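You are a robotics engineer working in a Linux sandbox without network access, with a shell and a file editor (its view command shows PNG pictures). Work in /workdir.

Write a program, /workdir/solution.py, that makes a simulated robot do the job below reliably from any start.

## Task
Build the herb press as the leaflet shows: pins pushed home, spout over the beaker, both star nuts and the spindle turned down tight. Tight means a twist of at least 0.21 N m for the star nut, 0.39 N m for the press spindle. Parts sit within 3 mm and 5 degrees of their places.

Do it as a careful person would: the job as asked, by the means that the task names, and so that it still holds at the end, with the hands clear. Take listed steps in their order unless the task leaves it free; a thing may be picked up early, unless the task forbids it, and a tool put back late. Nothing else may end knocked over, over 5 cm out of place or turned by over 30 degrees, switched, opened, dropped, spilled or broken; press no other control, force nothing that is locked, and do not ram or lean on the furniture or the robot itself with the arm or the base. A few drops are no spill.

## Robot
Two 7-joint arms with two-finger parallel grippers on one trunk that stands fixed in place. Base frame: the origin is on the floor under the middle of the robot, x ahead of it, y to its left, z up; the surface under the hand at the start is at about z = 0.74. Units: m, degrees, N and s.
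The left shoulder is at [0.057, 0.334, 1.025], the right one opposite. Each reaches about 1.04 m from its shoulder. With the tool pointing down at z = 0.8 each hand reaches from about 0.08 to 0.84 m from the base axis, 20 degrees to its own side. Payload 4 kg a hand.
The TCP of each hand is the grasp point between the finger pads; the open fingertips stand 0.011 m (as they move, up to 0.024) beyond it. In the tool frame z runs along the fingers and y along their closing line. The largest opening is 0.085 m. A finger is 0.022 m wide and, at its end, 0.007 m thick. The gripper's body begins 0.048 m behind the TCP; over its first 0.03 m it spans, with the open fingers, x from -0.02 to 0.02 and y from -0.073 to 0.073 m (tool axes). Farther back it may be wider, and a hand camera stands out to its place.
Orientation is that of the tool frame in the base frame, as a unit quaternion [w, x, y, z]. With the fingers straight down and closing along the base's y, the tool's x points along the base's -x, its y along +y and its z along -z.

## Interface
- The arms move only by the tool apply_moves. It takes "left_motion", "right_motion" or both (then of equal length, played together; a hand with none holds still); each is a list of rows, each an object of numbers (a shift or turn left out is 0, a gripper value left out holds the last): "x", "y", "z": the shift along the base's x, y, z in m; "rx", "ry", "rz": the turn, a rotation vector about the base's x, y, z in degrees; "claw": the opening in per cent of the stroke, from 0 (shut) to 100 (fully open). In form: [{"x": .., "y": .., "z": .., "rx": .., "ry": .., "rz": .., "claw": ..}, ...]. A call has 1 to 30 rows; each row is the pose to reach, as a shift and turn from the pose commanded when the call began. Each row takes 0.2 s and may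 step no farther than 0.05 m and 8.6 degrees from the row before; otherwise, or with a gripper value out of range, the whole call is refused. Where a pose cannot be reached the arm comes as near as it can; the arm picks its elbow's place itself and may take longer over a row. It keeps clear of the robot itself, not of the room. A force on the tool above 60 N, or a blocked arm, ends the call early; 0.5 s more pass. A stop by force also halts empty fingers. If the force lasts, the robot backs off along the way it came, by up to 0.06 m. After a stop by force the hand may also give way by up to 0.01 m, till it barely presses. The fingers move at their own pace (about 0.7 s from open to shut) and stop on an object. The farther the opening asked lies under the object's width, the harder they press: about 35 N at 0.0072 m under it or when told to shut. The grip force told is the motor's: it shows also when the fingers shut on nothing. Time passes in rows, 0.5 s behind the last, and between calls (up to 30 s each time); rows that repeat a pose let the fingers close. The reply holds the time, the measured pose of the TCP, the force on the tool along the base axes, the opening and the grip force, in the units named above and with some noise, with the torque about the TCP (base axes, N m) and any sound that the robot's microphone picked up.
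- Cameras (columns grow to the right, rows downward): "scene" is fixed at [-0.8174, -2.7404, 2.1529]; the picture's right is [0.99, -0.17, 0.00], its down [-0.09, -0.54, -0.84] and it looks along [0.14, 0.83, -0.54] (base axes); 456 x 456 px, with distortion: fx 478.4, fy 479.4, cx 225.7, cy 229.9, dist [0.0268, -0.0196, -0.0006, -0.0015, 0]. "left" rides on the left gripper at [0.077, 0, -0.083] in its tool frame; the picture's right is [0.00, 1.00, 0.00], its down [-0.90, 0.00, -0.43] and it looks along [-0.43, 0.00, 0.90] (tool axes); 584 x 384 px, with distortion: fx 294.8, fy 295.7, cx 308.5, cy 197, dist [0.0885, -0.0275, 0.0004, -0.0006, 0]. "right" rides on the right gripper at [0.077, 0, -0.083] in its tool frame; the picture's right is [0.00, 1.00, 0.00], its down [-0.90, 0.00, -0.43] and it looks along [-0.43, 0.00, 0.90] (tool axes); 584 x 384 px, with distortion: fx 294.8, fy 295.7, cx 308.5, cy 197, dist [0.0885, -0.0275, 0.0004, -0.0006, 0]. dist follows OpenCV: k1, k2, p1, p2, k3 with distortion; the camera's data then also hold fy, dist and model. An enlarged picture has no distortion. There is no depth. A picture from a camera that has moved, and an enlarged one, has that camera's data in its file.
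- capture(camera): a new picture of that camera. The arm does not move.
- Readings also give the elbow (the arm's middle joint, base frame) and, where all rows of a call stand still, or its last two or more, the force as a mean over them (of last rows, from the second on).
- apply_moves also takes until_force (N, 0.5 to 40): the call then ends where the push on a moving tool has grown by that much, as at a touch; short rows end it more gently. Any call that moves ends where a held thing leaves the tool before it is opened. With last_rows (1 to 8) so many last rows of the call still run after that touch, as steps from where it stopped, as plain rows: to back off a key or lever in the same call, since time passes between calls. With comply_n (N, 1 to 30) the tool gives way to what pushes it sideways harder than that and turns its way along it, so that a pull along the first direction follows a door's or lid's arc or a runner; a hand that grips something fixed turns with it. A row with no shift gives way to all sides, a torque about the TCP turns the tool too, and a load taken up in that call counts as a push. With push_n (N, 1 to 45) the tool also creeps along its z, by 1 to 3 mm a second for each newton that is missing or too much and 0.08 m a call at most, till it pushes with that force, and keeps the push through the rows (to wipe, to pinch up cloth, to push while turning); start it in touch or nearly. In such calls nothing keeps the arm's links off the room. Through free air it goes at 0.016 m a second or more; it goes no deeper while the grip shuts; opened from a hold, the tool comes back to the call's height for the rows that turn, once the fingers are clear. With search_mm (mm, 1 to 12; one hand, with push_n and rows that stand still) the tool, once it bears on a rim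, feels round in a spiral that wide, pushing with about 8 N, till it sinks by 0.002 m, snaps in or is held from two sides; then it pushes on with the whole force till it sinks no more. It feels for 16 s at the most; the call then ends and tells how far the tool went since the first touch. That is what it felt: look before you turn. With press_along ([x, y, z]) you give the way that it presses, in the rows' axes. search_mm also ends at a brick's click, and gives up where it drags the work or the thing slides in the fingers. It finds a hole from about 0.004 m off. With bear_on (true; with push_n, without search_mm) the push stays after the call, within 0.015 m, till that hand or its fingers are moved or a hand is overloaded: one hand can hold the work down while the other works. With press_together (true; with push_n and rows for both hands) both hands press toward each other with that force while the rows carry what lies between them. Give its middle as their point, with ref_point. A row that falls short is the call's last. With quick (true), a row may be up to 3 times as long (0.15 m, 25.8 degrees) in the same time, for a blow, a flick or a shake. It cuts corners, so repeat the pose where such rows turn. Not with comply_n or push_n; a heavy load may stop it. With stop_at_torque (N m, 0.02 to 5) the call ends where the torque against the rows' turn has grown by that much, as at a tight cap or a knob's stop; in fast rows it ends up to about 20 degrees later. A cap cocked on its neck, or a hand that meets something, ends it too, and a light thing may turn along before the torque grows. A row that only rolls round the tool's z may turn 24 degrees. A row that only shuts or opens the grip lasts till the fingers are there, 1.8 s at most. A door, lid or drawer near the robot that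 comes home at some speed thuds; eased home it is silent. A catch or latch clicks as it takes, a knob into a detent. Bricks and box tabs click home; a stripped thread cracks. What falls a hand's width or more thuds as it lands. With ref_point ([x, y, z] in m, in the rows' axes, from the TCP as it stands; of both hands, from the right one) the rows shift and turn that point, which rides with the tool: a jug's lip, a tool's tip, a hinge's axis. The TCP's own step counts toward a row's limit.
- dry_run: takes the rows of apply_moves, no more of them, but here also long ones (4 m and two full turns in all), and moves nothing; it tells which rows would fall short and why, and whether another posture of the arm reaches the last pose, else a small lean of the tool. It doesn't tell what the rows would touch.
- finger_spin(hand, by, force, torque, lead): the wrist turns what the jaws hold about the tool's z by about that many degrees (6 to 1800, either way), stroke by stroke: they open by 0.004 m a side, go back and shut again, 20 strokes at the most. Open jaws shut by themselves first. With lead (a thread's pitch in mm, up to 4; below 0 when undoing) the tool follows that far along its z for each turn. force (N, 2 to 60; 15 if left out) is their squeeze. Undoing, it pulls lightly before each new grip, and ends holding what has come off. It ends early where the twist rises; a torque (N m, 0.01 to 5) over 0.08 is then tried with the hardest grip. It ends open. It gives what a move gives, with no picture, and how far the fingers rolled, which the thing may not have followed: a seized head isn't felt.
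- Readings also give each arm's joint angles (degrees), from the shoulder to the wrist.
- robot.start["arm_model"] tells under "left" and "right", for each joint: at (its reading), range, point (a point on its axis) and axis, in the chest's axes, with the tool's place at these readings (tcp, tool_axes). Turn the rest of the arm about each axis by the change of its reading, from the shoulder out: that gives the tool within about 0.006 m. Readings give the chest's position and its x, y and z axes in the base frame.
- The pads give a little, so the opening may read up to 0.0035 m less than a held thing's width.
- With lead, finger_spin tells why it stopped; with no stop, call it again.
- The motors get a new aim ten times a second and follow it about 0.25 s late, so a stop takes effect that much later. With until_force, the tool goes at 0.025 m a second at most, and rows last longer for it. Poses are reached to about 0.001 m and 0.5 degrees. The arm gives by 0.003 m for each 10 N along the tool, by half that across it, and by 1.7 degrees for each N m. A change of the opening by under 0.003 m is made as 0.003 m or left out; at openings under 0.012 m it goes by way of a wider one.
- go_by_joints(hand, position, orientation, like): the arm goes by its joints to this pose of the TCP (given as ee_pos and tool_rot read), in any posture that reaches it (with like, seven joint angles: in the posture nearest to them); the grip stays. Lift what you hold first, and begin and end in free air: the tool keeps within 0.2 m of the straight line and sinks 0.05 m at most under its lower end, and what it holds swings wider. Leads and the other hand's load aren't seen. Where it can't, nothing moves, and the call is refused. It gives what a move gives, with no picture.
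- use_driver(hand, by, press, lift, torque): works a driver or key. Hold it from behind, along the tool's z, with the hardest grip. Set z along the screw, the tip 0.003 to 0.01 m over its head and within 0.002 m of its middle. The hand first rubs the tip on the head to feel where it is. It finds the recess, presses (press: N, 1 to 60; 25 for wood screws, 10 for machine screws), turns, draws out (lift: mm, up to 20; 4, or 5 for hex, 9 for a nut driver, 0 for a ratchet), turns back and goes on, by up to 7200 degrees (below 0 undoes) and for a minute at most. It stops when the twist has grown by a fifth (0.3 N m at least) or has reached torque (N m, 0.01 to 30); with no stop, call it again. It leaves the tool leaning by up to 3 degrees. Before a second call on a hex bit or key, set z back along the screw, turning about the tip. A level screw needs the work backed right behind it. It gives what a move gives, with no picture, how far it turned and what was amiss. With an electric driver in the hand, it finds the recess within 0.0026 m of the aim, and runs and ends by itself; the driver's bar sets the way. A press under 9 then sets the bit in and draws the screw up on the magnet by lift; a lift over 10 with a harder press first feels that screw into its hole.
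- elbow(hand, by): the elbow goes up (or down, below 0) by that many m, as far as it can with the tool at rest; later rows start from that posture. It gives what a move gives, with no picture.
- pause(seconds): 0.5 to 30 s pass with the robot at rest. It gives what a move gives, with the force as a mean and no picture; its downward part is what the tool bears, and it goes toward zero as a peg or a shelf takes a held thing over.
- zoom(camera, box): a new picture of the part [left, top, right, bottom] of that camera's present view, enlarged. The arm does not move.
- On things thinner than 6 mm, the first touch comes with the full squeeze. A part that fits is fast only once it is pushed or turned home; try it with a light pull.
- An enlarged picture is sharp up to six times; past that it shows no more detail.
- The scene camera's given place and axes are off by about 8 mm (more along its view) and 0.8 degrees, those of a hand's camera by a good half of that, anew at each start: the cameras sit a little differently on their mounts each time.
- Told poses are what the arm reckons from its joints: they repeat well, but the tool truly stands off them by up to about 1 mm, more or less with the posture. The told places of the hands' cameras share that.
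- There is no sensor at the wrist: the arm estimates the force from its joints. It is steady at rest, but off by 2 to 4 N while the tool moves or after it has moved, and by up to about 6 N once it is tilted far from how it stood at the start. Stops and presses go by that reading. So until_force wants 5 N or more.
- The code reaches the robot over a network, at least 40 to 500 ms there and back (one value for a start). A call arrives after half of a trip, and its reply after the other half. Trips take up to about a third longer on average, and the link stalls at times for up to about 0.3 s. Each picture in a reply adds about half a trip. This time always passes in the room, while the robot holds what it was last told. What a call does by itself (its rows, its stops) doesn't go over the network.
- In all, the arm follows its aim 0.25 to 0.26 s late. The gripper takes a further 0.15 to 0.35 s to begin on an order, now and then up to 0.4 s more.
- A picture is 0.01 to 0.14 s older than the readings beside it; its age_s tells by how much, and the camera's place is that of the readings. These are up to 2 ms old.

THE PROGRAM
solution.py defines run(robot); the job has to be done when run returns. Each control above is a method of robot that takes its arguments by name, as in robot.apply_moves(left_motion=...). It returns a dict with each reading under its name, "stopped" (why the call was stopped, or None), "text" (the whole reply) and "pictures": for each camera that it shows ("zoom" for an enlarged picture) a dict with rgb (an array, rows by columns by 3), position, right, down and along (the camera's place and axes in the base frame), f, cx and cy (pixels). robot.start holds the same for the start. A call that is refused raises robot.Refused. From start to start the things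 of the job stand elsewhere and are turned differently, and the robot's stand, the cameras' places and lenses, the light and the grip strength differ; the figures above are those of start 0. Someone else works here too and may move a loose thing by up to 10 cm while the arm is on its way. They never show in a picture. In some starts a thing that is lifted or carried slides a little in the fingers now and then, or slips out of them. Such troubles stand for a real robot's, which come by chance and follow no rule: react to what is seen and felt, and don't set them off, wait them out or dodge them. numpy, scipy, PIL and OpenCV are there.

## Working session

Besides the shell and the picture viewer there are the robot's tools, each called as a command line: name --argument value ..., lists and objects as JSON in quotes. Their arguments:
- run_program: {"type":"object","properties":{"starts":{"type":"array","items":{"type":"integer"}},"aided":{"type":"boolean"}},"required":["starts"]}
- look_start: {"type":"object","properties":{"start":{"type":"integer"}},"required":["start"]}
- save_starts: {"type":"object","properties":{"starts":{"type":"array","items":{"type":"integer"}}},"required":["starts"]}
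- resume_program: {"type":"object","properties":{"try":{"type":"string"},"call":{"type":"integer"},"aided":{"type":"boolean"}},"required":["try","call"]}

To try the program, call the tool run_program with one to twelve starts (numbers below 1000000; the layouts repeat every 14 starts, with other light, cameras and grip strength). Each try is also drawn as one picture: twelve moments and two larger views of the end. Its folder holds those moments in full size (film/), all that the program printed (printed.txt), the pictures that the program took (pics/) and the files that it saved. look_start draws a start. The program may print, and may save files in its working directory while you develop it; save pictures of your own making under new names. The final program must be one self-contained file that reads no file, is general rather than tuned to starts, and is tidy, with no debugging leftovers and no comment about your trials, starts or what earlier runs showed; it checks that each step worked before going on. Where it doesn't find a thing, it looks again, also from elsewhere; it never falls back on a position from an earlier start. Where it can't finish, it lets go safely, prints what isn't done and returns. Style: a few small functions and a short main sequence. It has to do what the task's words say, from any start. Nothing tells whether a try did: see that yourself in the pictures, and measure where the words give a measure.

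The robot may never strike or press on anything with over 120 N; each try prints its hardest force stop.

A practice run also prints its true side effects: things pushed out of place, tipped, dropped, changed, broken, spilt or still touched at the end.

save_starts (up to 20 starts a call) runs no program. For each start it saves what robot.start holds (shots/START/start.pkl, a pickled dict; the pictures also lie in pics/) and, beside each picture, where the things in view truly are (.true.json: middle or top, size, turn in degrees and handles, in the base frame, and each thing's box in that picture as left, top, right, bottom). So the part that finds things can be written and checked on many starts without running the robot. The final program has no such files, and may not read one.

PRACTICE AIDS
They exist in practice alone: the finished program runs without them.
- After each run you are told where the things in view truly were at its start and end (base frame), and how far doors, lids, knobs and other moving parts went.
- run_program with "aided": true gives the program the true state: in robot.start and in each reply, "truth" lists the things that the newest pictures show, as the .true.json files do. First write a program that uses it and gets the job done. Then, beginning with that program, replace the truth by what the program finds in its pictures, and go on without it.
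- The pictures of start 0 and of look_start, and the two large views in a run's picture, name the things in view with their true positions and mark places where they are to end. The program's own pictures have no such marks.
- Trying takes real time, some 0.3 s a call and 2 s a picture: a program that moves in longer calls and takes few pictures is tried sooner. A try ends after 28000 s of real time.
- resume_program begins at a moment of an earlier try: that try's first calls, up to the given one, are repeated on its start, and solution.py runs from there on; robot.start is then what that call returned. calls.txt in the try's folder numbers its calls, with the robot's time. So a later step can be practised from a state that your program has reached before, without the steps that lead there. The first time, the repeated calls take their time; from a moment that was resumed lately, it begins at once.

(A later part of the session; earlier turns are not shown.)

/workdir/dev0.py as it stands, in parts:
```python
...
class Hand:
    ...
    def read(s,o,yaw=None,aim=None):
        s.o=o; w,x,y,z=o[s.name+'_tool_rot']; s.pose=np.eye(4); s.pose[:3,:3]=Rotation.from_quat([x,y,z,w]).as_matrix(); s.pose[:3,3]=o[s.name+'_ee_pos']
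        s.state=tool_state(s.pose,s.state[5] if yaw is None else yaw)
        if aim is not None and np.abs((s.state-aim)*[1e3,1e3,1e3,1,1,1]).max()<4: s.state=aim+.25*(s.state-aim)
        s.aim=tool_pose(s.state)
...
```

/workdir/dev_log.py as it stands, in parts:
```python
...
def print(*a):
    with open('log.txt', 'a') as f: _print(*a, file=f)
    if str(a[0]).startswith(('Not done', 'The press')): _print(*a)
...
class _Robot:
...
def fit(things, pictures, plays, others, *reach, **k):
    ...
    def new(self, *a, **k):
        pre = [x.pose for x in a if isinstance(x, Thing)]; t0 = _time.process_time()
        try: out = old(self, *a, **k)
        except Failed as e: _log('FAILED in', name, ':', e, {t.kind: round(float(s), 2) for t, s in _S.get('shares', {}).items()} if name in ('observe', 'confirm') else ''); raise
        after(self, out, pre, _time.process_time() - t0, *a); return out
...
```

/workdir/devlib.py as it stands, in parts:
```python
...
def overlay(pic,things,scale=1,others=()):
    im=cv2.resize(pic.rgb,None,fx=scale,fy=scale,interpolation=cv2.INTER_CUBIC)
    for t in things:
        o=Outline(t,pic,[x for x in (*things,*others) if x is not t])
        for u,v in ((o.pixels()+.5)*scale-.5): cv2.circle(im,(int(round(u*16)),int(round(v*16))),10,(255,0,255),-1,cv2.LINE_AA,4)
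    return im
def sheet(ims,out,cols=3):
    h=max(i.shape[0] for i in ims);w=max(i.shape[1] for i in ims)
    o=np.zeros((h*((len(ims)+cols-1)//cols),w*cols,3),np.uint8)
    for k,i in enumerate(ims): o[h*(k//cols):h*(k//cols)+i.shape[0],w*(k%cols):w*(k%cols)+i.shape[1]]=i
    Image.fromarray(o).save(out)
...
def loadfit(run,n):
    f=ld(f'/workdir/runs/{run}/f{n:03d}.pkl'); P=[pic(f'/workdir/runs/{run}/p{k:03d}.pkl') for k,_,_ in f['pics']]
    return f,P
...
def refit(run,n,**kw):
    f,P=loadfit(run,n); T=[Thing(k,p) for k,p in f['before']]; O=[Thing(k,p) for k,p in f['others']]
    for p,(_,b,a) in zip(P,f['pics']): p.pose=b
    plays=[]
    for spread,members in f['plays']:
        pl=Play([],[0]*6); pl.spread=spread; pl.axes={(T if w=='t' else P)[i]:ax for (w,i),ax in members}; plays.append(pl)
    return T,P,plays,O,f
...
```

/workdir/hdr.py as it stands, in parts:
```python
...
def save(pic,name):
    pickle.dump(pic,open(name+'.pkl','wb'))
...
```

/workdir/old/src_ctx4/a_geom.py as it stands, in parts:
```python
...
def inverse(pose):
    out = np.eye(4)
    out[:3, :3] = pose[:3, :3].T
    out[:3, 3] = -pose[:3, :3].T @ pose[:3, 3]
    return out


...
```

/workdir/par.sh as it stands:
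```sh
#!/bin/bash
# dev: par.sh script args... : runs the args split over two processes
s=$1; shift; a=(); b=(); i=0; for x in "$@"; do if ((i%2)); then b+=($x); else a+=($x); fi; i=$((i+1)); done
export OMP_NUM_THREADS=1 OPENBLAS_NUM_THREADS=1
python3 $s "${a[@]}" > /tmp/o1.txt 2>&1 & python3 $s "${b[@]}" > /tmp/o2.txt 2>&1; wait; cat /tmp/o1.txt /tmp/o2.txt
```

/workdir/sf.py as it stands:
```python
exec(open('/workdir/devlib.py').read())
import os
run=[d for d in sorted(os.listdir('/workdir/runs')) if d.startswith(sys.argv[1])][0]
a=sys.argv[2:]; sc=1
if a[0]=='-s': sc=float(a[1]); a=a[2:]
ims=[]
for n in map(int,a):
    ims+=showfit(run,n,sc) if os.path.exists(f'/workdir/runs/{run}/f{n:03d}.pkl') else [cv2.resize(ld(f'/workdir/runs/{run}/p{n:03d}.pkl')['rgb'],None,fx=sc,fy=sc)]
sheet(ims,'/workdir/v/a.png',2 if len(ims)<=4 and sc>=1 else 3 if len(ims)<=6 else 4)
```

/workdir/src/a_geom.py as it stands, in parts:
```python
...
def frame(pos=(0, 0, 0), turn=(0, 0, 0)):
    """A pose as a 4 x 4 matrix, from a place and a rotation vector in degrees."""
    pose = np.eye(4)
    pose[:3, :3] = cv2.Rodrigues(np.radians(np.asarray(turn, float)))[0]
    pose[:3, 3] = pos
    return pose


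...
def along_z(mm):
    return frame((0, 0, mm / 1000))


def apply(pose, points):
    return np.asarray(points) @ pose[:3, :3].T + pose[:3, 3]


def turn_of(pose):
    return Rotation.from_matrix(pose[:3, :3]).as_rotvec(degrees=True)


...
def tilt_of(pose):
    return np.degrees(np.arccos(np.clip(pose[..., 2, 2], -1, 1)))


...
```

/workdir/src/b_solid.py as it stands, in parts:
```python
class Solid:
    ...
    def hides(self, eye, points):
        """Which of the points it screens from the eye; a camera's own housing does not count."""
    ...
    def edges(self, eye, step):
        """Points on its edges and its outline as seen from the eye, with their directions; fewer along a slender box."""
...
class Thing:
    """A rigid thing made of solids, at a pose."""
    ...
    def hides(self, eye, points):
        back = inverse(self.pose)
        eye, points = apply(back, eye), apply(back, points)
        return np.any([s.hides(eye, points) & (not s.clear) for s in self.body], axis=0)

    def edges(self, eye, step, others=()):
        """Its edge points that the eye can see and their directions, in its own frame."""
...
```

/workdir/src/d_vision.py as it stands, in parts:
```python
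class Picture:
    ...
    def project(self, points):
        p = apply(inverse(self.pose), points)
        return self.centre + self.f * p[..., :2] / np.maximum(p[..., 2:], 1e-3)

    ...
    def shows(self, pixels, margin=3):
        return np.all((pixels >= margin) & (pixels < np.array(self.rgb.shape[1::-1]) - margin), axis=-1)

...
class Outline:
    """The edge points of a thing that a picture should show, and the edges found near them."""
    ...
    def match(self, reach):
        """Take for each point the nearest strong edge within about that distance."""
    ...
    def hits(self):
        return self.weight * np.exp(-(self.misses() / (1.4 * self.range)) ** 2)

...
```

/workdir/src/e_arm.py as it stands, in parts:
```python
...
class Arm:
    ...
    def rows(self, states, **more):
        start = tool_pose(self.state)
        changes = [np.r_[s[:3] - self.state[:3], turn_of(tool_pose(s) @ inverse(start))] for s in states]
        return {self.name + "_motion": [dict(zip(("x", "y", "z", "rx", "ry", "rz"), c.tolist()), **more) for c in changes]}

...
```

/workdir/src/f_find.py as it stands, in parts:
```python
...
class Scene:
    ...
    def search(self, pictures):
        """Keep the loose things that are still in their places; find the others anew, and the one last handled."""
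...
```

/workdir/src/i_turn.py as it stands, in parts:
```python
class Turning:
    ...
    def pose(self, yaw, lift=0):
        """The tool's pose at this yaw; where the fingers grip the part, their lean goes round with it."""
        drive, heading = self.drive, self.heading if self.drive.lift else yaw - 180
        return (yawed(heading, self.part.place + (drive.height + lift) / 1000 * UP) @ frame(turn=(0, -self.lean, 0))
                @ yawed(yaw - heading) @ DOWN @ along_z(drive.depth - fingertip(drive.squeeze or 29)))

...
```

View /workdir/v/a.png

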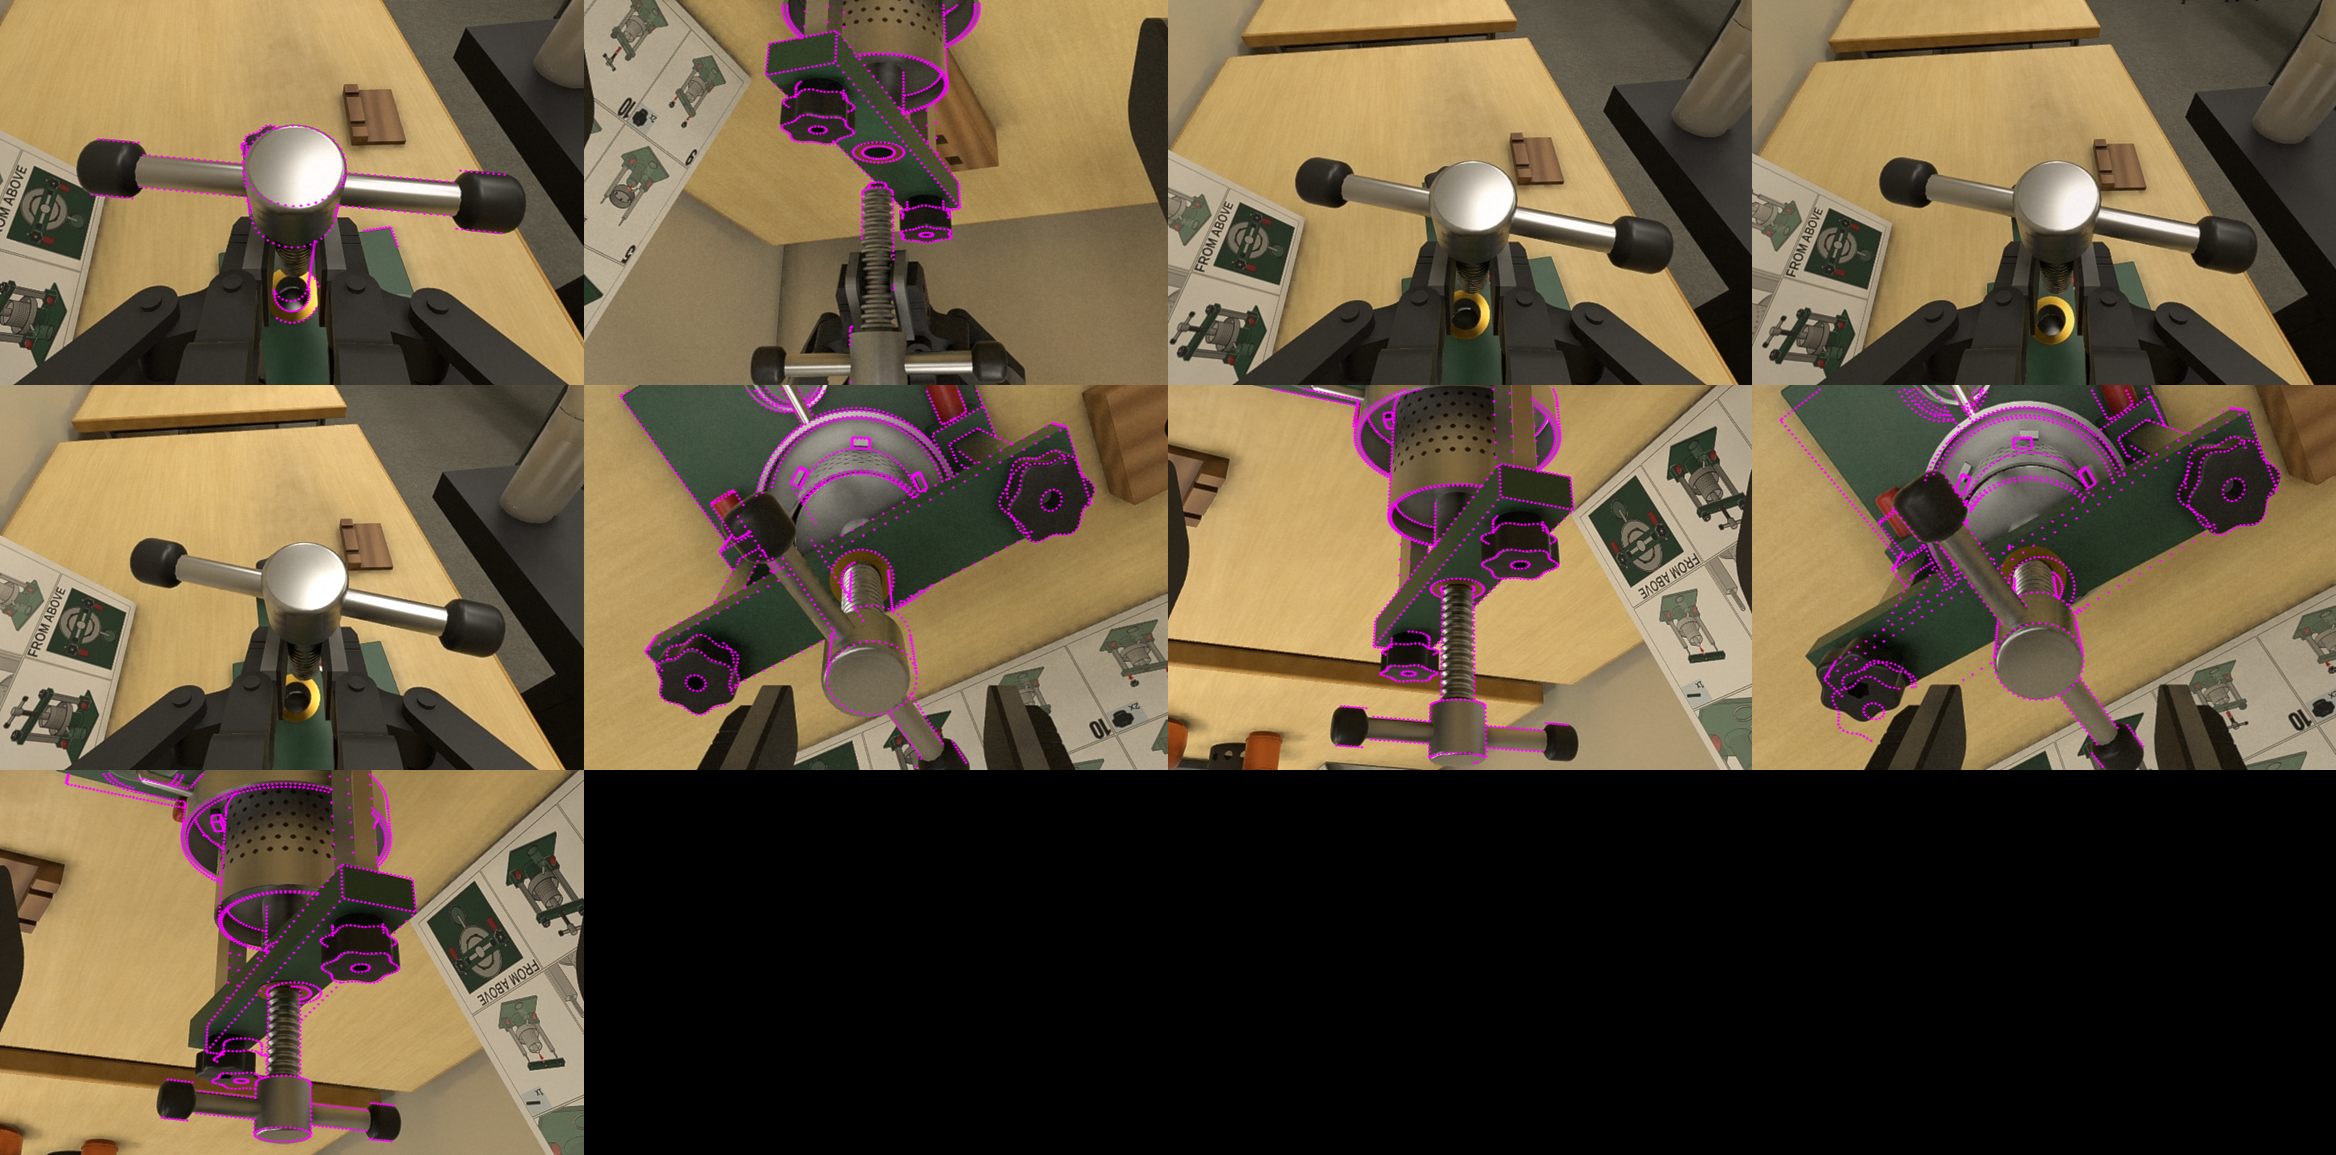

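```bash
cd /workdir && for r in runs/04[15]_* runs/053_*; do awk -v r=$r '/PLAN spindle/{p=$0; n=0; s=""} p&&/ observe /{n++; match($0,/\[[^]]*\] base/); s=s" "$5} p&&/ insert /{split(p,a,"["); print substr(r,6), a[5], "obs" s, "|", $4,$5,$6,$7,$8,$9; s=""}' $r/log.txt; done | cut -c1-170
```

```text
041_start100 -55.  -0. 270.] cost 16.6 cpu 0.5 obs 0.76 0.77 | insert True [-0.4 -0.3 0.3 -0.
041_start101   54.  -10. -100.] cost 12.2 cpu 0.6 obs 0.86 | insert True [ 0.3 0.2 -0.1
041_start103  -6. -11. 150.] cost 3.6 cpu 0.5 obs 0.79 | insert True [-0.1 0.3 0.3 0.1
041_start104 -54. -10. 100.] cost 12.7 cpu 0.6 obs 0.83 | insert True [0.1 0.2 0.3 0.1
041_start98 -55.  -5.  95.] cost 12.2 cpu 28.0 obs 0.59 0.58 | insert True [-0.5 -0.3 -2.1 -0.2
041_start99 -55.  -5.  95.] cost 12.5 cpu 0.6 obs 0.84 | insert True [ 0. -0.1 -0.
045_start105 -55.  -0.  90.] cost 13.9 cpu 0.6 obs 0.85 0.86 | insert True [ 0.2 -0.1 0.4
045_start106 -55.   5.  85.] cost 12.7 cpu 13.4 obs 0.64 0.62 | insert False [ 1. 2. -5.
045_start106 -55.   5. 265.] cost 14.7 cpu 0.6 obs 0.77 0.79 | insert True [-0. -0.2 0.4 -0.1
045_start107 -54.   9.  80.] cost 12.8 cpu 0.5 obs 0.83 | insert True [-0.2 0.2 0. -0.1
045_start108 -54.  -9. 100.] cost 12.7 cpu 22.9 obs 0.84 | insert True [-0.2 0.5 0.5 -0.
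045_start109 -55.  -5. 275.] cost 13.5 cpu 0.6 obs 0.84 0.83 | insert True [-0.7 -0.4 0.8 -0.
045_start110 -55.  -5. 275.] cost 13.4 cpu 0.7 obs 0.83 0.80 | insert True [-0.1 0.2 0.2 -0.2
045_start111 -54. -10. 100.] cost 17.3 cpu 0.4 obs 0.85 0.85 | insert True [ 0.4 -0.4 0.1
045_start116   53.   14. -255.] cost 12.4 cpu 1.0 obs 0.82 | insert True [ 0.3 0.2 -0.4
053_start133 -55.  -0. 270.] cost 13.9 cpu 0.8 obs 0.68 0.68 | insert True [-0.4 -0.9 0.7 -0.4
053_start134 -55.  -0.  90.] cost 12.7 cpu 17.6 obs 0.83 | insert True [ 0.1 -0.9 0.1
053_start135 -54.   9.  80.] cost 12.3 cpu 0.6 obs 0.84 0.83 0.84 0.79 | insert False [-0.2 -2.5 7.3 -0.3
053_start135 -54.   9.  80.] cost 12.3 cpu 0.6 obs 0.54 0.46 0.45 0.44 | insert False [-3.1 3.1 4.2 -0.2
053_start135 -54.  10.  80.] cost 16.8 cpu 0.6 obs 0.84 0.83 0.75 0.74 | insert True [ 3.3 -1.2 -2.2
053_start136 -54. -10. 100.] cost 12.7 cpu 22.5 obs 0.83 0.82 | insert True [ 0.1 -0.1 -0.1
053_start137 -55.  -5. 275.] cost 13.5 cpu 0.6 obs 0.84 0.82 0.82 | insert True [-0.7 -0.3 1.8 -0.1
053_start138 -55.  -5. 275.] cost 13.3 cpu 0.8 obs 0.82 | insert True [-0.1 -0.1 0.4 0.1
053_start139 -54.  -9. 100.] cost 16.8 cpu 0.5 obs 0.86 | insert True [-0.3 -0.4 0.5 0.1
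```

```bash
cd /workdir && cat devlib.py | head -70
```

```text
import pickle,glob,sys,time,re
from PIL import Image
for f in sorted(glob.glob('/workdir/src/*.py')): exec(compile(open(f).read(),f,'exec'))
from types import SimpleNamespace as NS
np.set_printoptions(precision=4,suppress=True,linewidth=170)
def overlay(pic,things,scale=1,others=()):
    im=cv2.resize(pic.rgb,None,fx=scale,fy=scale,interpolation=cv2.INTER_CUBIC)
    for t in things:
        o=Outline(t,pic,[x for x in (*things,*others) if x is not t])
        for u,v in ((o.pixels()+.5)*scale-.5): cv2.circle(im,(int(round(u*16)),int(round(v*16))),10,(255,0,255),-1,cv2.LINE_AA,4)
    return im
def sheet(ims,out,cols=3):
    h=max(i.shape[0] for i in ims);w=max(i.shape[1] for i in ims)
    o=np.zeros((h*((len(ims)+cols-1)//cols),w*cols,3),np.uint8)
    for k,i in enumerate(ims): o[h*(k//cols):h*(k//cols)+i.shape[0],w*(k%cols):w*(k%cols)+i.shape[1]]=i
    Image.fromarray(o).save(out)
def ld(f): return pickle.load(open(f,'rb'))
def pic(f):
    d=ld(f); p=Picture(d,NS(pose=d['tool'],mount=d['mount'],name=d['hand']),[Thing('hand',P,gripper(w)) for P,w in d['screens']]); p.truth=d.get('truth'); p.d=d; return p
def pics(run): return [pic(f) for f in sorted(glob.glob(f'/workdir/runs/{run}/p[0-9]*.pkl'))]
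KIND={'steel upright':'upright','locking pin':'pin','small beaker':'beaker','juice pan':'pan','perforated basket':'basket','pressure plate':'plate','press crossbar':'crossbar','star nut':'nut','press spindle':'spindle','drilled rest':'rest','herb press base':'base','pin cradle':'cradle','leaflet':'leaflet'}
def true_pose(t):
    k=KIND[t['name']]; x,y,z=t['centre']; P=yawed(t['yaw']+90,(x,y,TABLE))
    if k=='base': return P@frame((.0325,0,0))
    if k=='pan': return P@frame((.0165,0,0))
    if k=='upright': return P@frame((0,0,.008))
    if k=='pin': return P@frame((-.006,0,.0173),(0,-90,0))
    if k=='spindle' and t['tilt']>45: return P@frame((0,0,.0105),(0,-85,0))@frame((0,0,-.0445))
    return P
def truths(ts):
    out=[]
    for t in ts:
        k=KIND[t['name']]; P=true_pose(t)
        if not any(o.kind==k and np.linalg.norm(o.place-P[:3,3])<.02 for o in out): out.append(Thing(k,P))
    return out
def loadfit(run,n):
    f=ld(f'/workdir/runs/{run}/f{n:03d}.pkl'); P=[pic(f'/workdir/runs/{run}/p{k:03d}.pkl') for k,_,_ in f['pics']]
    return f,P
def showfit(run,n,scale=1):
    f,P=loadfit(run,n); T=[Thing(k,p) for k,p in f['after']]; O=[Thing(k,p) for k,p in f['others']]
    for p,(_,b,a) in zip(P,f['pics']): p.pose=a
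    return [overlay(p,T,scale,O) for p in P]
def refit(run,n,**kw):
    f,P=loadfit(run,n); T=[Thing(k,p) for k,p in f['before']]; O=[Thing(k,p) for k,p in f['others']]
    for p,(_,b,a) in zip(P,f['pics']): p.pose=b
    plays=[]
    for spread,members in f['plays']:
        pl=Play([],[0]*6); pl.spread=spread; pl.axes={(T if w=='t' else P)[i]:ax for (w,i),ax in members}; plays.append(pl)
    return T,P,plays,O,f
def shapefit(kind,make,x0,cases,rounds=4,prior=1.0,reach=.001,show=True):
    """cases: list of (T,P,plays,O); joint Gauss-Newton over the shape's parameters and all plays"""
    x=np.array(x0,float)
    def put(x):
        S=make(*x)
        for T,*_ in cases:
            for t in T:
                if t.kind==kind: t.solids=S; t.body=[s for s in S if not s.mark]
    for r in range(rounds):
        put(x); N=np.eye(len(x))/prior**2; b=(np.array(x0)-x)/prior**2; sh=[]
        for T,P,plays,O in cases:
            s=fit(T,P,plays,O,[reach]*len(T)) ; A=[];R=[];W=[]
            for t in T:
                if t.kind==kind: sh.append(s[T.index(t)])
                for p in P:
                    oth=[o for o in (*T,*O) if o is not t]; o=Outline(t,p,oth)
                    if not len(o.points): continue
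                    o.match(0); J=np.zeros((len(o.points),len(x)))
                    if t.kind==kind:
                        for k in range(len(x)):
                            o2=Outline(Thing(kind,t.pose,make(*(x+1e-3*np.eye(len(x))[k]))),p,oth)
```

```bash
cd /workdir && python3 sf.py 053_start135 168 170 172 174; cat > /tmp/h.py <<'E'
exec(open('/workdir/devlib.py').read())
for n in (168,170,172,174):
    f,P=loadfit('053_start135',n); sp=[Thing(k,p) for k,p in f['after'] if k=='spindle'][0]
    own,side=P
    print(n,'in tool',np.round((inverse(own.tool)@sp.pose)[:3,3]*1000,1), 'tilt in tool',np.round(tilt_of(inverse(own.tool)@sp.pose),1),'world',sp.place*1000, 'pts',[len(Outline(sp,p).points) for p in P])
pts,_=sp.edges(side.eye,0.002); pts=apply(sp.pose,pts)
for si,scr in enumerate(side.screens):
    b=inverse(scr.pose)
    for i,s in enumerate(scr.body):
        h=s.hides(apply(b,side.eye),apply(b,pts))
        if h.any(): print('screen',si,'solid',i,s.half*2000,s.pose[:3,3]*1000,h.sum(),len(h))
print(side.shows(side.project(pts)).sum(), side.eye, own.eye)
E
python3 /tmp/h.py; grep -A14 -m1 "PLAN spindle" runs/045_start106/log.txt | cut -c1-220
```

```text
168 in tool [-33.   -0.2  40.8] tilt in tool 124.7 world [546.7363   0.2567 940.4342] pts [240, 70]
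170 in tool [-36.3  -1.1  37.3] tilt in tool 121.0 world [550.8832   5.3212 937.0285] pts [245, 73]
172 in tool [-38.8  -1.7  33.9] tilt in tool 117.7 world [551.0924   5.8758 937.422 ] pts [243, 68]
174 in tool [-39.3  -2.4  32.4] tilt in tool 116.7 world [550.6297   2.754  938.0958] pts [233, 67]
screen 0 solid 10 [40.    72.625 43.   ] [  0.      36.3125 -68.5   ] 122 264
screen 0 solid 11 [40.    72.625 43.   ] [  0.     -36.3125 -68.5   ] 46 264
screen 1 solid 0 [22.   7.  37.5] [ 0.     11.5     5.2037] 5 264
screen 1 solid 1 [22.   7.  37.5] [  0.     -11.5      5.2037] 14 264
234 [ 0.4071 -0.3833  1.0848] [0.559  0.0547 1.0984]
[c1027 t1754 p164] PLAN spindle left w 16 [456.66 355.02] [30.  0. 88.] [-55.   5.  85.] cost 12.7 cpu 13.4
[c1033 t1766 p165]  confirm 0.74 [ 0.2  0.6 -1.3 -0.7  0.1  3.4] w26.7
[c1036 t1770 p166]  confirm 0.77 [ 0.1  0.6 -0.   0.  -0.   0.1] w26.7
[c1040 t1775 p167]  confirm 0.70 [ 0.1  0.8 -0.5 -0.   0.  -0.3] w15.7
[c1058 t1799 p173]  observe 0.64 base 0.94 [ 7.2  0.2  0.2  0.8 -4.9 -0.2] base [597.73 -47.63] 0.2
[c1063 t1803 p175]  observe 0.62 base 0.96 [ 0.   0.3 -0.2  0.3 -0.2 -0.2] base [597.19 -47.16] 0.37
[c1066 t1816 p175] stop {'push_n': 8, 'search_mm': 3} stopped in row 8 (left hand): it sank and bears again, or is held from two sides; the commanded pose is now the measured one
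[c1066 t1816 p175]  insert False [ 1.   2.  -5.  -0.1  0.2  0.2] F [ 3.5 -3.8 -5.1]
[c1075 t1824 p179] FAILED in observe : the spindle or the press is not where it should be {'base': 0.98, 'upright': 0.25, 'pin': 0.0, 'beaker': 0.73, 'pan': 0.95, 'basket': 0.86, 'plate': 0.66, 'crossbar': 0.88, 'nut': 0
[c1075 t1824 p179] FAILED in mount : the spindle or the press is not where it should be 
Trouble: the spindle or the press is not where it should be.
[c1140 t1915 p193] found 71s base(597,-50) leaflet(893,-63) rest(598,266) cradle(427,-379) spindle(459,353)
[c1140 t1915 p193] PLAN spindle left w 16 [459.4  353.68] [ 31.   8. 264.] [-55.   5. 265.] cost 14.7 cpu 0.6
[c1157 t1977 p194]  confirm 0.68 [ 0.  -1.2  1.1 -0.1 -0.  -2.4] w27.5
[c1160 t1981 p195]  confirm 0.67 [ 0.3 -2.3 -0.  -1.2 -0.2 -4.2] w27.5
```

View /workdir/v/a.png

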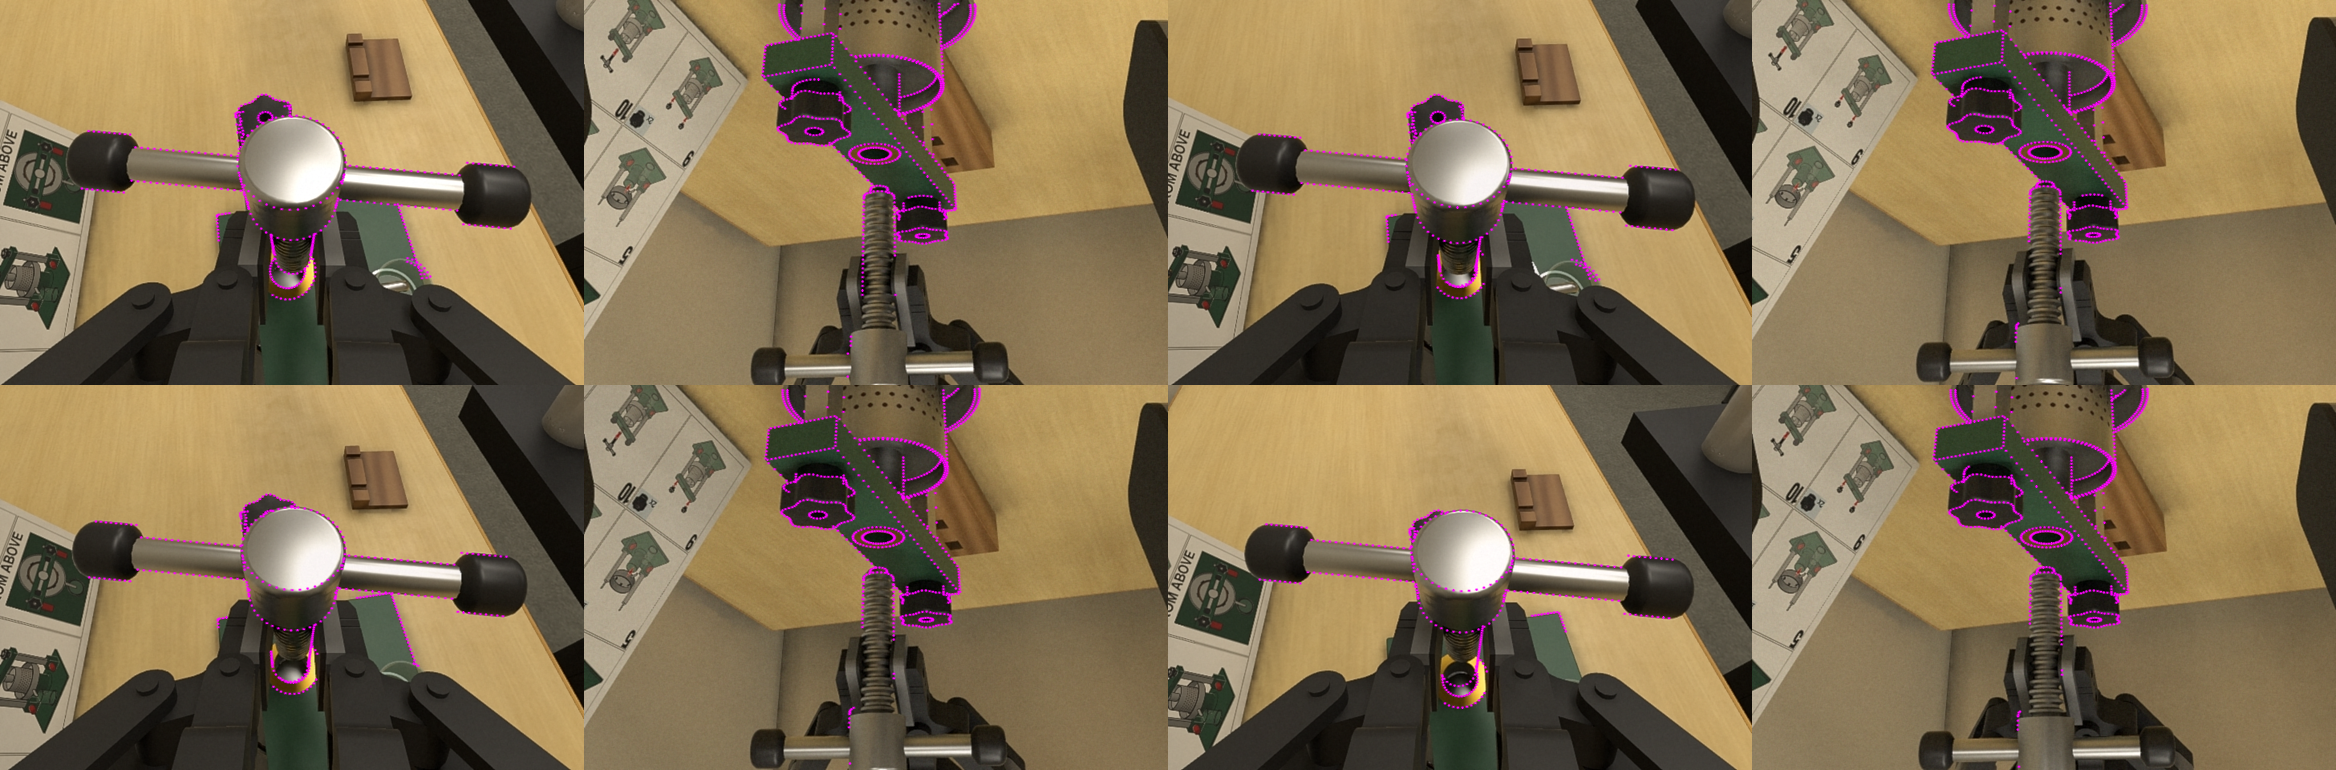

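```bash
cd /workdir && cat > spin.py <<'E'
"""dev: chain the in-hand fits of the spindle with and without the own hand's body as a screen"""
exec(open('/workdir/devlib.py').read())
import os
np.set_printoptions(precision=1)
def seqs(run):
    out=[];cur=None
    for l in open(f'/workdir/runs/{run}/log.txt'):
        if 'PLAN spindle' in l: cur=[]; out.append(cur)
        elif 'PLAN' in l or ' insert ' in l: cur=None
        elif cur is not None and ' observe ' in l and 'FAILED' not in l: cur.append(int(re.search(r' p(\d+)\]',l).group(1))-1)
    return [s for s in out if s]
def chain(run,seq,slim,swing=0):
    grasp=None; rows=[]
    for n in seq:
        T,P,plays,O,f=refit(run,n); sp=T[-1]
        if slim:
            for p in P: p.screens[0]=Thing('hand',p.screens[0].pose,p.screens[0].solids[:slim])
        if grasp is None:
            first=inverse(P[0].tool)@sp.pose; grasp=frame(turn=(0,swing,0))@first
        sp.pose=P[0].tool@grasp
        s=fit(T,P,plays,O,*f['reach'])
        own=P[0]; err=own.tool@own.d['mount']@inverse(own.pose); grasp=inverse(own.tool)@err@sp.pose
        m=inverse(first)@grasp; rows.append('%.2f %s %5.1f'%(s[-1],m[:3,3]*1000,turn_of(m)[1]))
    return rows
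for run in sys.argv[1:]:
    for seq in seqs(run):
        print(run,seq)
        for slim in (0,10):
            print('   ',slim,' | '.join(chain(run,(seq*2)[:max(2,len(seq))],slim)),flush=True)
E
timeout 550 ./par.sh spin.py 053_start135 045_start106 053_start133 053_start137 041_start98 045_start109; python3 - <<'E'
from PIL import Image
import glob
ims=[Image.open(f).crop((100,284,500,384)) for s in range(0,14,2) for f in sorted(glob.glob(f'/workdir/shots/{s}/pics/*left.png')+glob.glob(f'/workdir/shots/{s}/pics/*right.png'))]
o=Image.new('RGB',(1600,400))
for k,i in enumerate(ims[:16]): o.paste(i,(400*(k%4),100*(k//4)))
o.save('/workdir/v/b.png')
E
```

```text
053_start135 [168, 170, 172, 174]
    0 0.84 [1.3 0.2 1.4]  -0.6 | 0.83 [ 6.1 -0.2  0.8]  -4.4 | 0.84 [10.5 -0.5  0.9]  -7.7 | 0.79 [12.  -1.   1.2]  -8.8
    10 0.83 [1.2 0.  1.4]  -0.5 | 0.84 [ 1.2 -0.1  1.3]  -0.5 | 0.82 [ 1.4 -0.2  1.4]  -0.6 | 0.83 [ 1.2 -0.4  1.5]  -0.5
053_start135 [217, 219, 221, 223]
    0 0.84 [ 2.1 -0.6  1.4]  -1.0 | 0.83 [ 7.3 -2.   0.5]  -5.2 | 0.75 [ 7.9 -2.1  0.8]  -5.6 | 0.74 [ 8.8 -2.4  0.9]  -6.3
    10 0.84 [1.  0.  1.5]  -0.2 | 0.85 [1.2 0.1 1.5]  -0.3 | 0.85 [0.1 0.2 1.7]   0.5 | 0.86 [-0.   0.2  1.7]   0.6
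053_start133 [178, 180]
    0 0.68 [-0.1 -0.2 -0.2]  -2.3 | 0.68 [ 0.4 -0.5 -0.5]  -2.8
    10 0.68 [-0.1 -0.2 -0.2]  -2.3 | 0.68 [ 0.4 -0.5 -0.5]  -2.8
041_start98 [172, 176]
Traceback (most recent call last):
  File "/workdir/spin.py", line 29, in <module>
    print('   ',slim,' | '.join(chain(run,(seq*2)[:max(2,len(seq))],slim)),flush=True)
                                ~~~~~^^^^^^^^^^^^^^^^^^^^^^^^^^^^^^^^^^^^
  File "/workdir/spin.py", line 15, in chain
    T,P,plays,O,f=refit(run,n); sp=T[-1]
                  ~~~~~^^^^^^^
  File "<string>", line 44, in refit
  File "<string>", line 37, in loadfit
  File "<string>", line 17, in ld
FileNotFoundError: [Errno 2] No such file or directory: '/workdir/runs/041_start98/f172.pkl'
045_start106 [172, 174]
    0 0.64 [6.9 0.5 0.4]  -4.8 | 0.62 [7.1 0.8 0.4]  -5.0
    10 0.64 [6.9 0.5 0.4]  -4.8 | 0.62 [7.1 0.8 0.4]  -5.0
045_start106 [205, 207]
    0 0.77 [ 0.8  1.3 -0.8]  -1.3 | 0.79 [ 1.1  1.2 -0.8]  -1.1
    10 0.77 [ 0.8  1.3 -0.8]  -1.3 | 0.79 [ 1.1  1.2 -0.8]  -1.1
053_start137 [168, 170, 172]
    0 0.84 [ 0.1  0.3 -0.7]  -0.7 | 0.82 [ 0.   0.2 -0.4]  -1.6 | 0.82 [-0.5  0.3 -0.3]  -1.4
    10 0.84 [ 0.5  0.  -0.7]  -1.2 | 0.82 [ 0.5  0.1 -0.7]  -1.2 | 0.81 [-0.2  0.3 -0.5]  -0.9
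045_start109 [164, 166]
    0 0.84 [-0.  -0.1 -0. ]  -1.3 | 0.83 [-0.1  0.   0.1]  -1.5
    10 0.80 [ 0.2 -0.1 -0. ]  -1.4 | 0.81 [-0.1  0.   0.1]  -1.4
```

View /workdir/v/b.png

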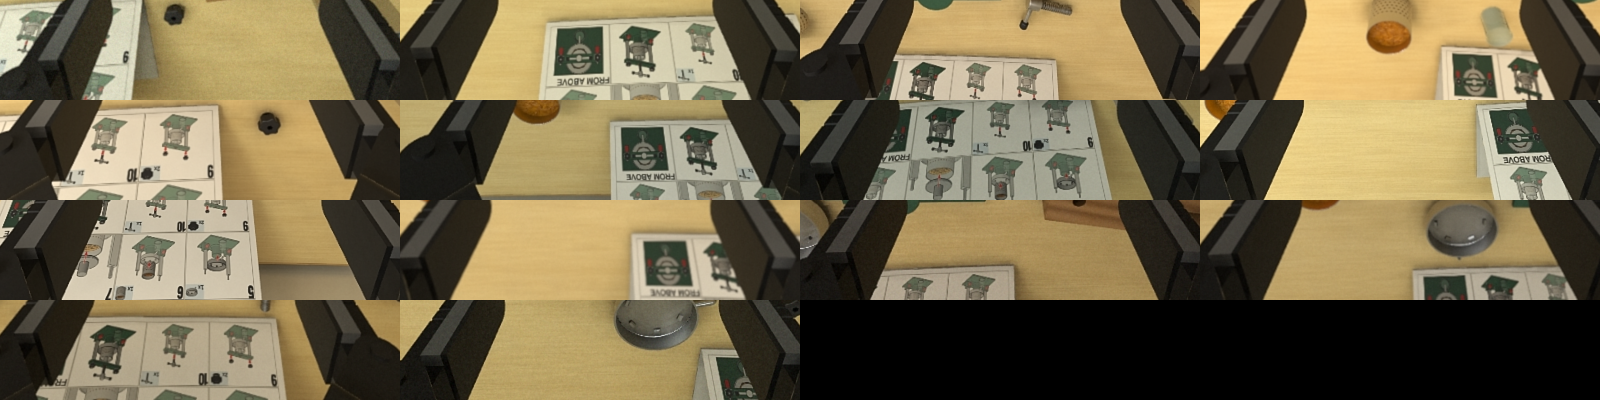

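```bash
cd /workdir && python3 sf.py 045_start106 172 174 && cp v/a.png v/b.png && python3 sf.py 053_start133 178 180; grep -A12 -m1 "PLAN spindle" runs/053_start133/log.txt | cut -c1-200; grep -A14 -m1 "PLAN spindle" runs/041_start98/log.txt | cut -c1-200
```

```text
[c1133 t2242 p170] PLAN spindle left w 16 [758.91 462.46] [-26. -16. 112.] [-55.  -0. 270.] cost 13.9 cpu 0.8
[c1153 t2284 p171]  confirm 0.49 [-0.2  1.6  0.1  0.1  0.  -0.9] w27.5
[c1156 t2289 p172]  confirm 0.45 [-0.   0.4 -0.1 -0.2 -0.  -0.1] w27.5
[c1160 t2296 p173]  confirm 0.62 [ 0.1 -0.4 -0.1  0.8  0.1 -0.4] w15.4
[c1180 t2330 p179]  observe 0.68 base 0.00 [-0.4 -0.1 -0.4 -0.7 -2.3 -0.1] base [647.96  50.18] 0.26
[c1185 t2336 p181]  observe 0.68 base 0.01 [ 1.5 -0.3  0.3 -0.4 -0.5  0.1] base [647.67  49.61] 0.37
[c1187 t2343 p181]  insert True [-0.4 -0.9  0.7 -0.4  0.1  0.2] F [-0.2 -2.1  2.6]
[c1194 t2352 p183]  observe 0.85 base 0.95 [ 2.8  0.  -0.5  0.3 -0.4 13.3] base [648.29  51.39] 0.25
[c1194 t2352 p183] SEATED spindle [  1.    0.5  -0.2   0.2  -0.2 103.6] cpu 7
[c1203 t2369 p185]  observe 0.88 base 0.91 [-1.5  0.9  1.   0.   0.1  0.4] base [647.98  50.1 ] 0.04
[c1316 t2728 p185] stop {'stop_at_torque': 0.5} stopped in row 10 (left hand): the torque grew by the amount asked; the commanded pose is now the measured one
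[c1323 t2740 p185] stop {} stopped in row 3 (left hand): the held thing left the tool; the commanded pose is now the measured one
[c1323 t2740 p185]  wring True spindle 0.00 0.20 0.27 0.28 0.33 0.46 0.82 1.36 w 55.7
[c974 t1882 p162] PLAN spindle left w 16 [486.12 300.33] [-26.  15. 241.] [-55.  -5.  95.] cost 12.2 cpu 28.0
[c983 t1902 p163]  confirm 0.85 [ 0.2 -1.1 -1.5 -1.5 -0.1 -1.9] w27.6
[c986 t1907 p164]  confirm 0.88 [ 0.  -0.2 -0.   0.1  0.   0. ] w27.6
[c990 t1913 p165]  confirm 0.78 [-0.   0.4 -0.3  0.3  0.  -0.2] w15.7
[c1016 t1952 p173]  observe 0.59 base 0.79 [-0.3 -0.1 -0.3 -0.1  0.1 -0.2] base [597.98 100.29] 0.07
[c1025 t1963 p177]  observe 0.58 base 0.81 [-0.2 -0.3 -1.2 -0.1  0.   0. ] base [598.02 100.62] 0.18
[c1027 t1970 p177]  insert True [-0.5 -0.3 -2.1 -0.2  0.1  0.1] F [-1.3 -0.9  3.9]
[c1034 t1979 p179]  observe 0.82 base 0.94 [ 0.7  0.7  2.4  0.2 -0.3 -5.1] base [597.63  99.78] -0.01
[c1034 t1979 p179] SEATED spindle [ 0.4  0.7  0.1  0.2 -0.3 85.2] cpu 35
[c1043 t1996 p181]  observe 0.85 base 0.83 [-1.7 -0.2  0.7  0.   0.4  0.2] base [598.12  99.2 ] -0.06
[c1153 t2320 p181] stop {'stop_at_torque': 0.5} stopped in row 15 (left hand): the torque grew by the amount asked; the commanded pose is now the measured one
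[c1159 t2328 p181]  wring True spindle 0.08 0.38 0.53 0.62 0.65 0.65 0.68 0.69 w 47.6
[c1159 t2328 p181] TIGHT spindle left lean 6 over floor 0.0
[c1160 t2330 p181] stop {} stopped in row 3 (left hand): the held thing left the tool; the commanded pose is now the measured one
[c1168 t2338 p183]  observe 0.87 base 0.90 [-0.2  0.2  0.5  0.1  0.2 -1.1] base [597.26  99.11] -0.09
```

View /workdir/v/b.png

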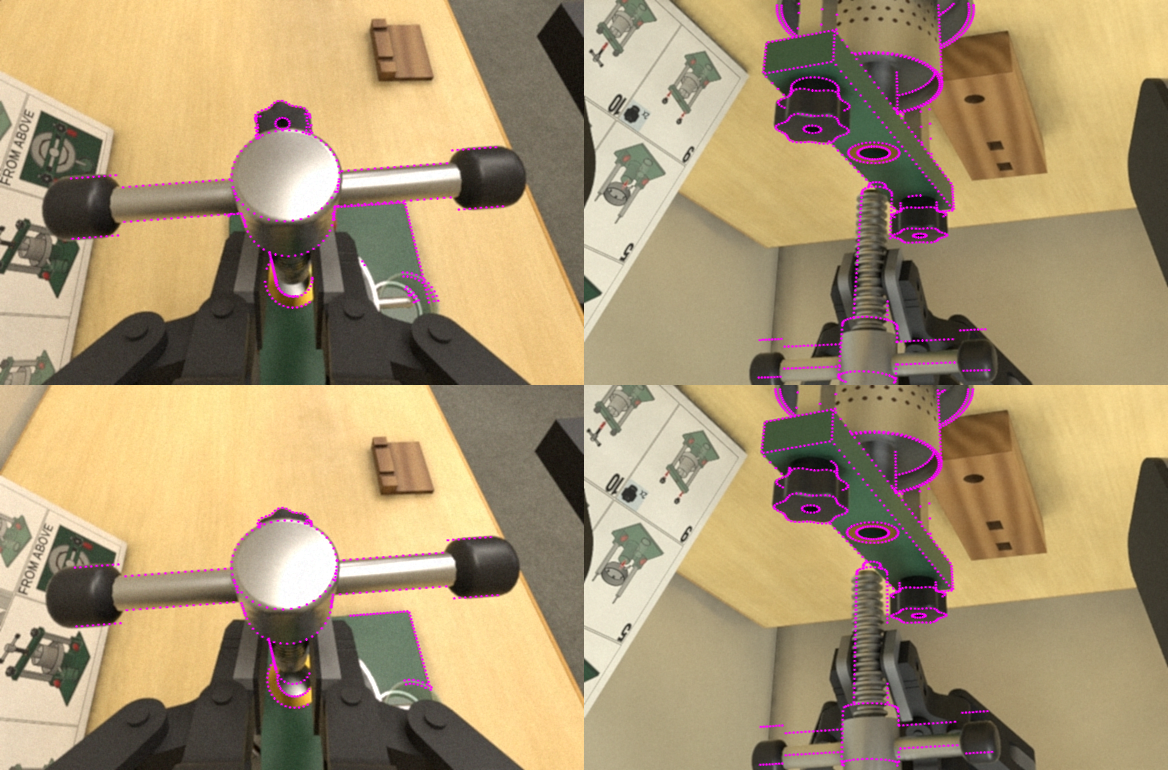

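```bash
cd /workdir && cat > /tmp/h.py <<'E'
exec(open('/workdir/devlib.py').read())
np.set_printoptions(precision=1)
ims=[]
for run,n in (('045_start106',172),('053_start133',178),('041_start98',170)):
  for dz in (0,3,6):
    try: T,P,plays,O,f=refit(run,n)
    except FileNotFoundError: break
    sp=T[-1]; first=sp.pose
    for p in P: p.screens[0]=Thing('hand',p.screens[0].pose,p.screens[0].solids[:10])
    sp.pose=first@along_z(dz)
    s=fit(T,P,plays,O,*f['reach']); m=inverse(first)@sp.pose
    each=[]
    for p in P:
        o=Outline(sp,p,T[:-1]); o.match(0); each.append((round(float(o.hits().mean()),2),len(o.points)))
    print(run,dz,'%.2f'%s[-1],m[:3,3]*1000,turn_of(m),each)
    if dz==3: ims+=[overlay(p,T,1,O) for p in P]
sheet(ims,'/workdir/v/a.png',2)
E
python3 /tmp/h.py; grep -B8 -m1 "PLAN spindle" runs/045_start106/log.txt | cut -c1-200;  grep mounts runs/045_start106/log.txt runs/053_start133/log.txt | cut -c1-260
```

```text
045_start106 0 0.64 [6.6 0.3 0.1] [ 1.  -4.8 -0.4] [(0.81, 230), (0.44, 229)]
045_start106 3 0.81 [ 1.6 -0.6  3.9] [ 0.1 -0.3 -0. ] [(0.82, 228), (0.78, 192)]
045_start106 6 0.80 [ 1.6 -0.6  3.9] [ 0.1 -0.3 -0. ] [(0.82, 228), (0.78, 192)]
053_start133 0 0.68 [-0.   0.   0.8] [-0.7 -2.3 -0.1] [(0.84, 92), (0.62, 236)]
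053_start133 3 0.59 [0.1 0.3 2. ] [-0.4 -1.8 -0.3] [(0.69, 89), (0.56, 224)]
053_start133 6 0.57 [0.4 0.4 6.7] [ 0.2 -0.1 -0. ] [(0.69, 85), (0.51, 166)]
041_start98 0 0.63 [0.9 0.5 1.6] [ 0.1 -0.2 -1. ] [(0.47, 215), (0.8, 208)]
041_start98 3 0.57 [1.  0.4 1.9] [ 0.3 -1.2 -0.5] [(0.36, 222), (0.8, 211)]
041_start98 6 0.48 [1.6 0.7 6.5] [ 0.4 -0.9 -0.6] [(0.4, 225), (0.58, 164)]
[c974 t1664 p154]  wring True nut 0.31 0.27 0.31 0.25 0.28 0.41 0.26 0.29 w 30.7
[c974 t1664 p154] TIGHT nut right lean 0 over floor 0.5
[c982 t1672 p156]  observe 0.79 base 0.96 [ 0.5 -0.2 -0.3 -1.1  0.5  7.1] base [597.29 -50.31] 0.22
[c998 t1710 p157]  confirm 0.47 [ 0.4  1.4 -0.6 -0.2  0.1  2.8] w28.1
[c1001 t1714 p158]  confirm 0.51 [ 0.5  1.7 -0.2  0.  -0.   3.7] w28.1
[c1005 t1720 p159]  confirm 0.57 [ 0.1  0.2 -0.1 -0.1  0.  -2.8] w15.1
[c1027 t1754 p164]  confirm 0.60 [ 0.1  0.6 -1.1 -1.5  0.1  3.7] w26.7
[c1027 t1754 p164] RELOCATED spindle [677.08 117.71] -> [456.66 355.02] cost 3.8
[c1027 t1754 p164] PLAN spindle left w 16 [456.66 355.02] [30.  0. 88.] [-55.   5.  85.] cost 12.7 cpu 13.4
runs/045_start106/log.txt:[c110 t174 p19] mounts [array([ 80.22,   2.24, -84.16, -19.61, -20.64,  88.36]), array([ 84.06,   1.84, -87.69, -20.2 , -20.3 ,  88.01])] dict_values([np.float64(0.7515309327297268)])
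runs/053_start133/log.txt:[c136 t223 p19] mounts [array([ 73.74,  -0.66, -81.49, -20.72, -20.04,  88.44]), array([ 77.38,  -0.31, -81.13, -20.09, -20.49,  88.59])] dict_values([np.float64(0.8731828039139928)])
```

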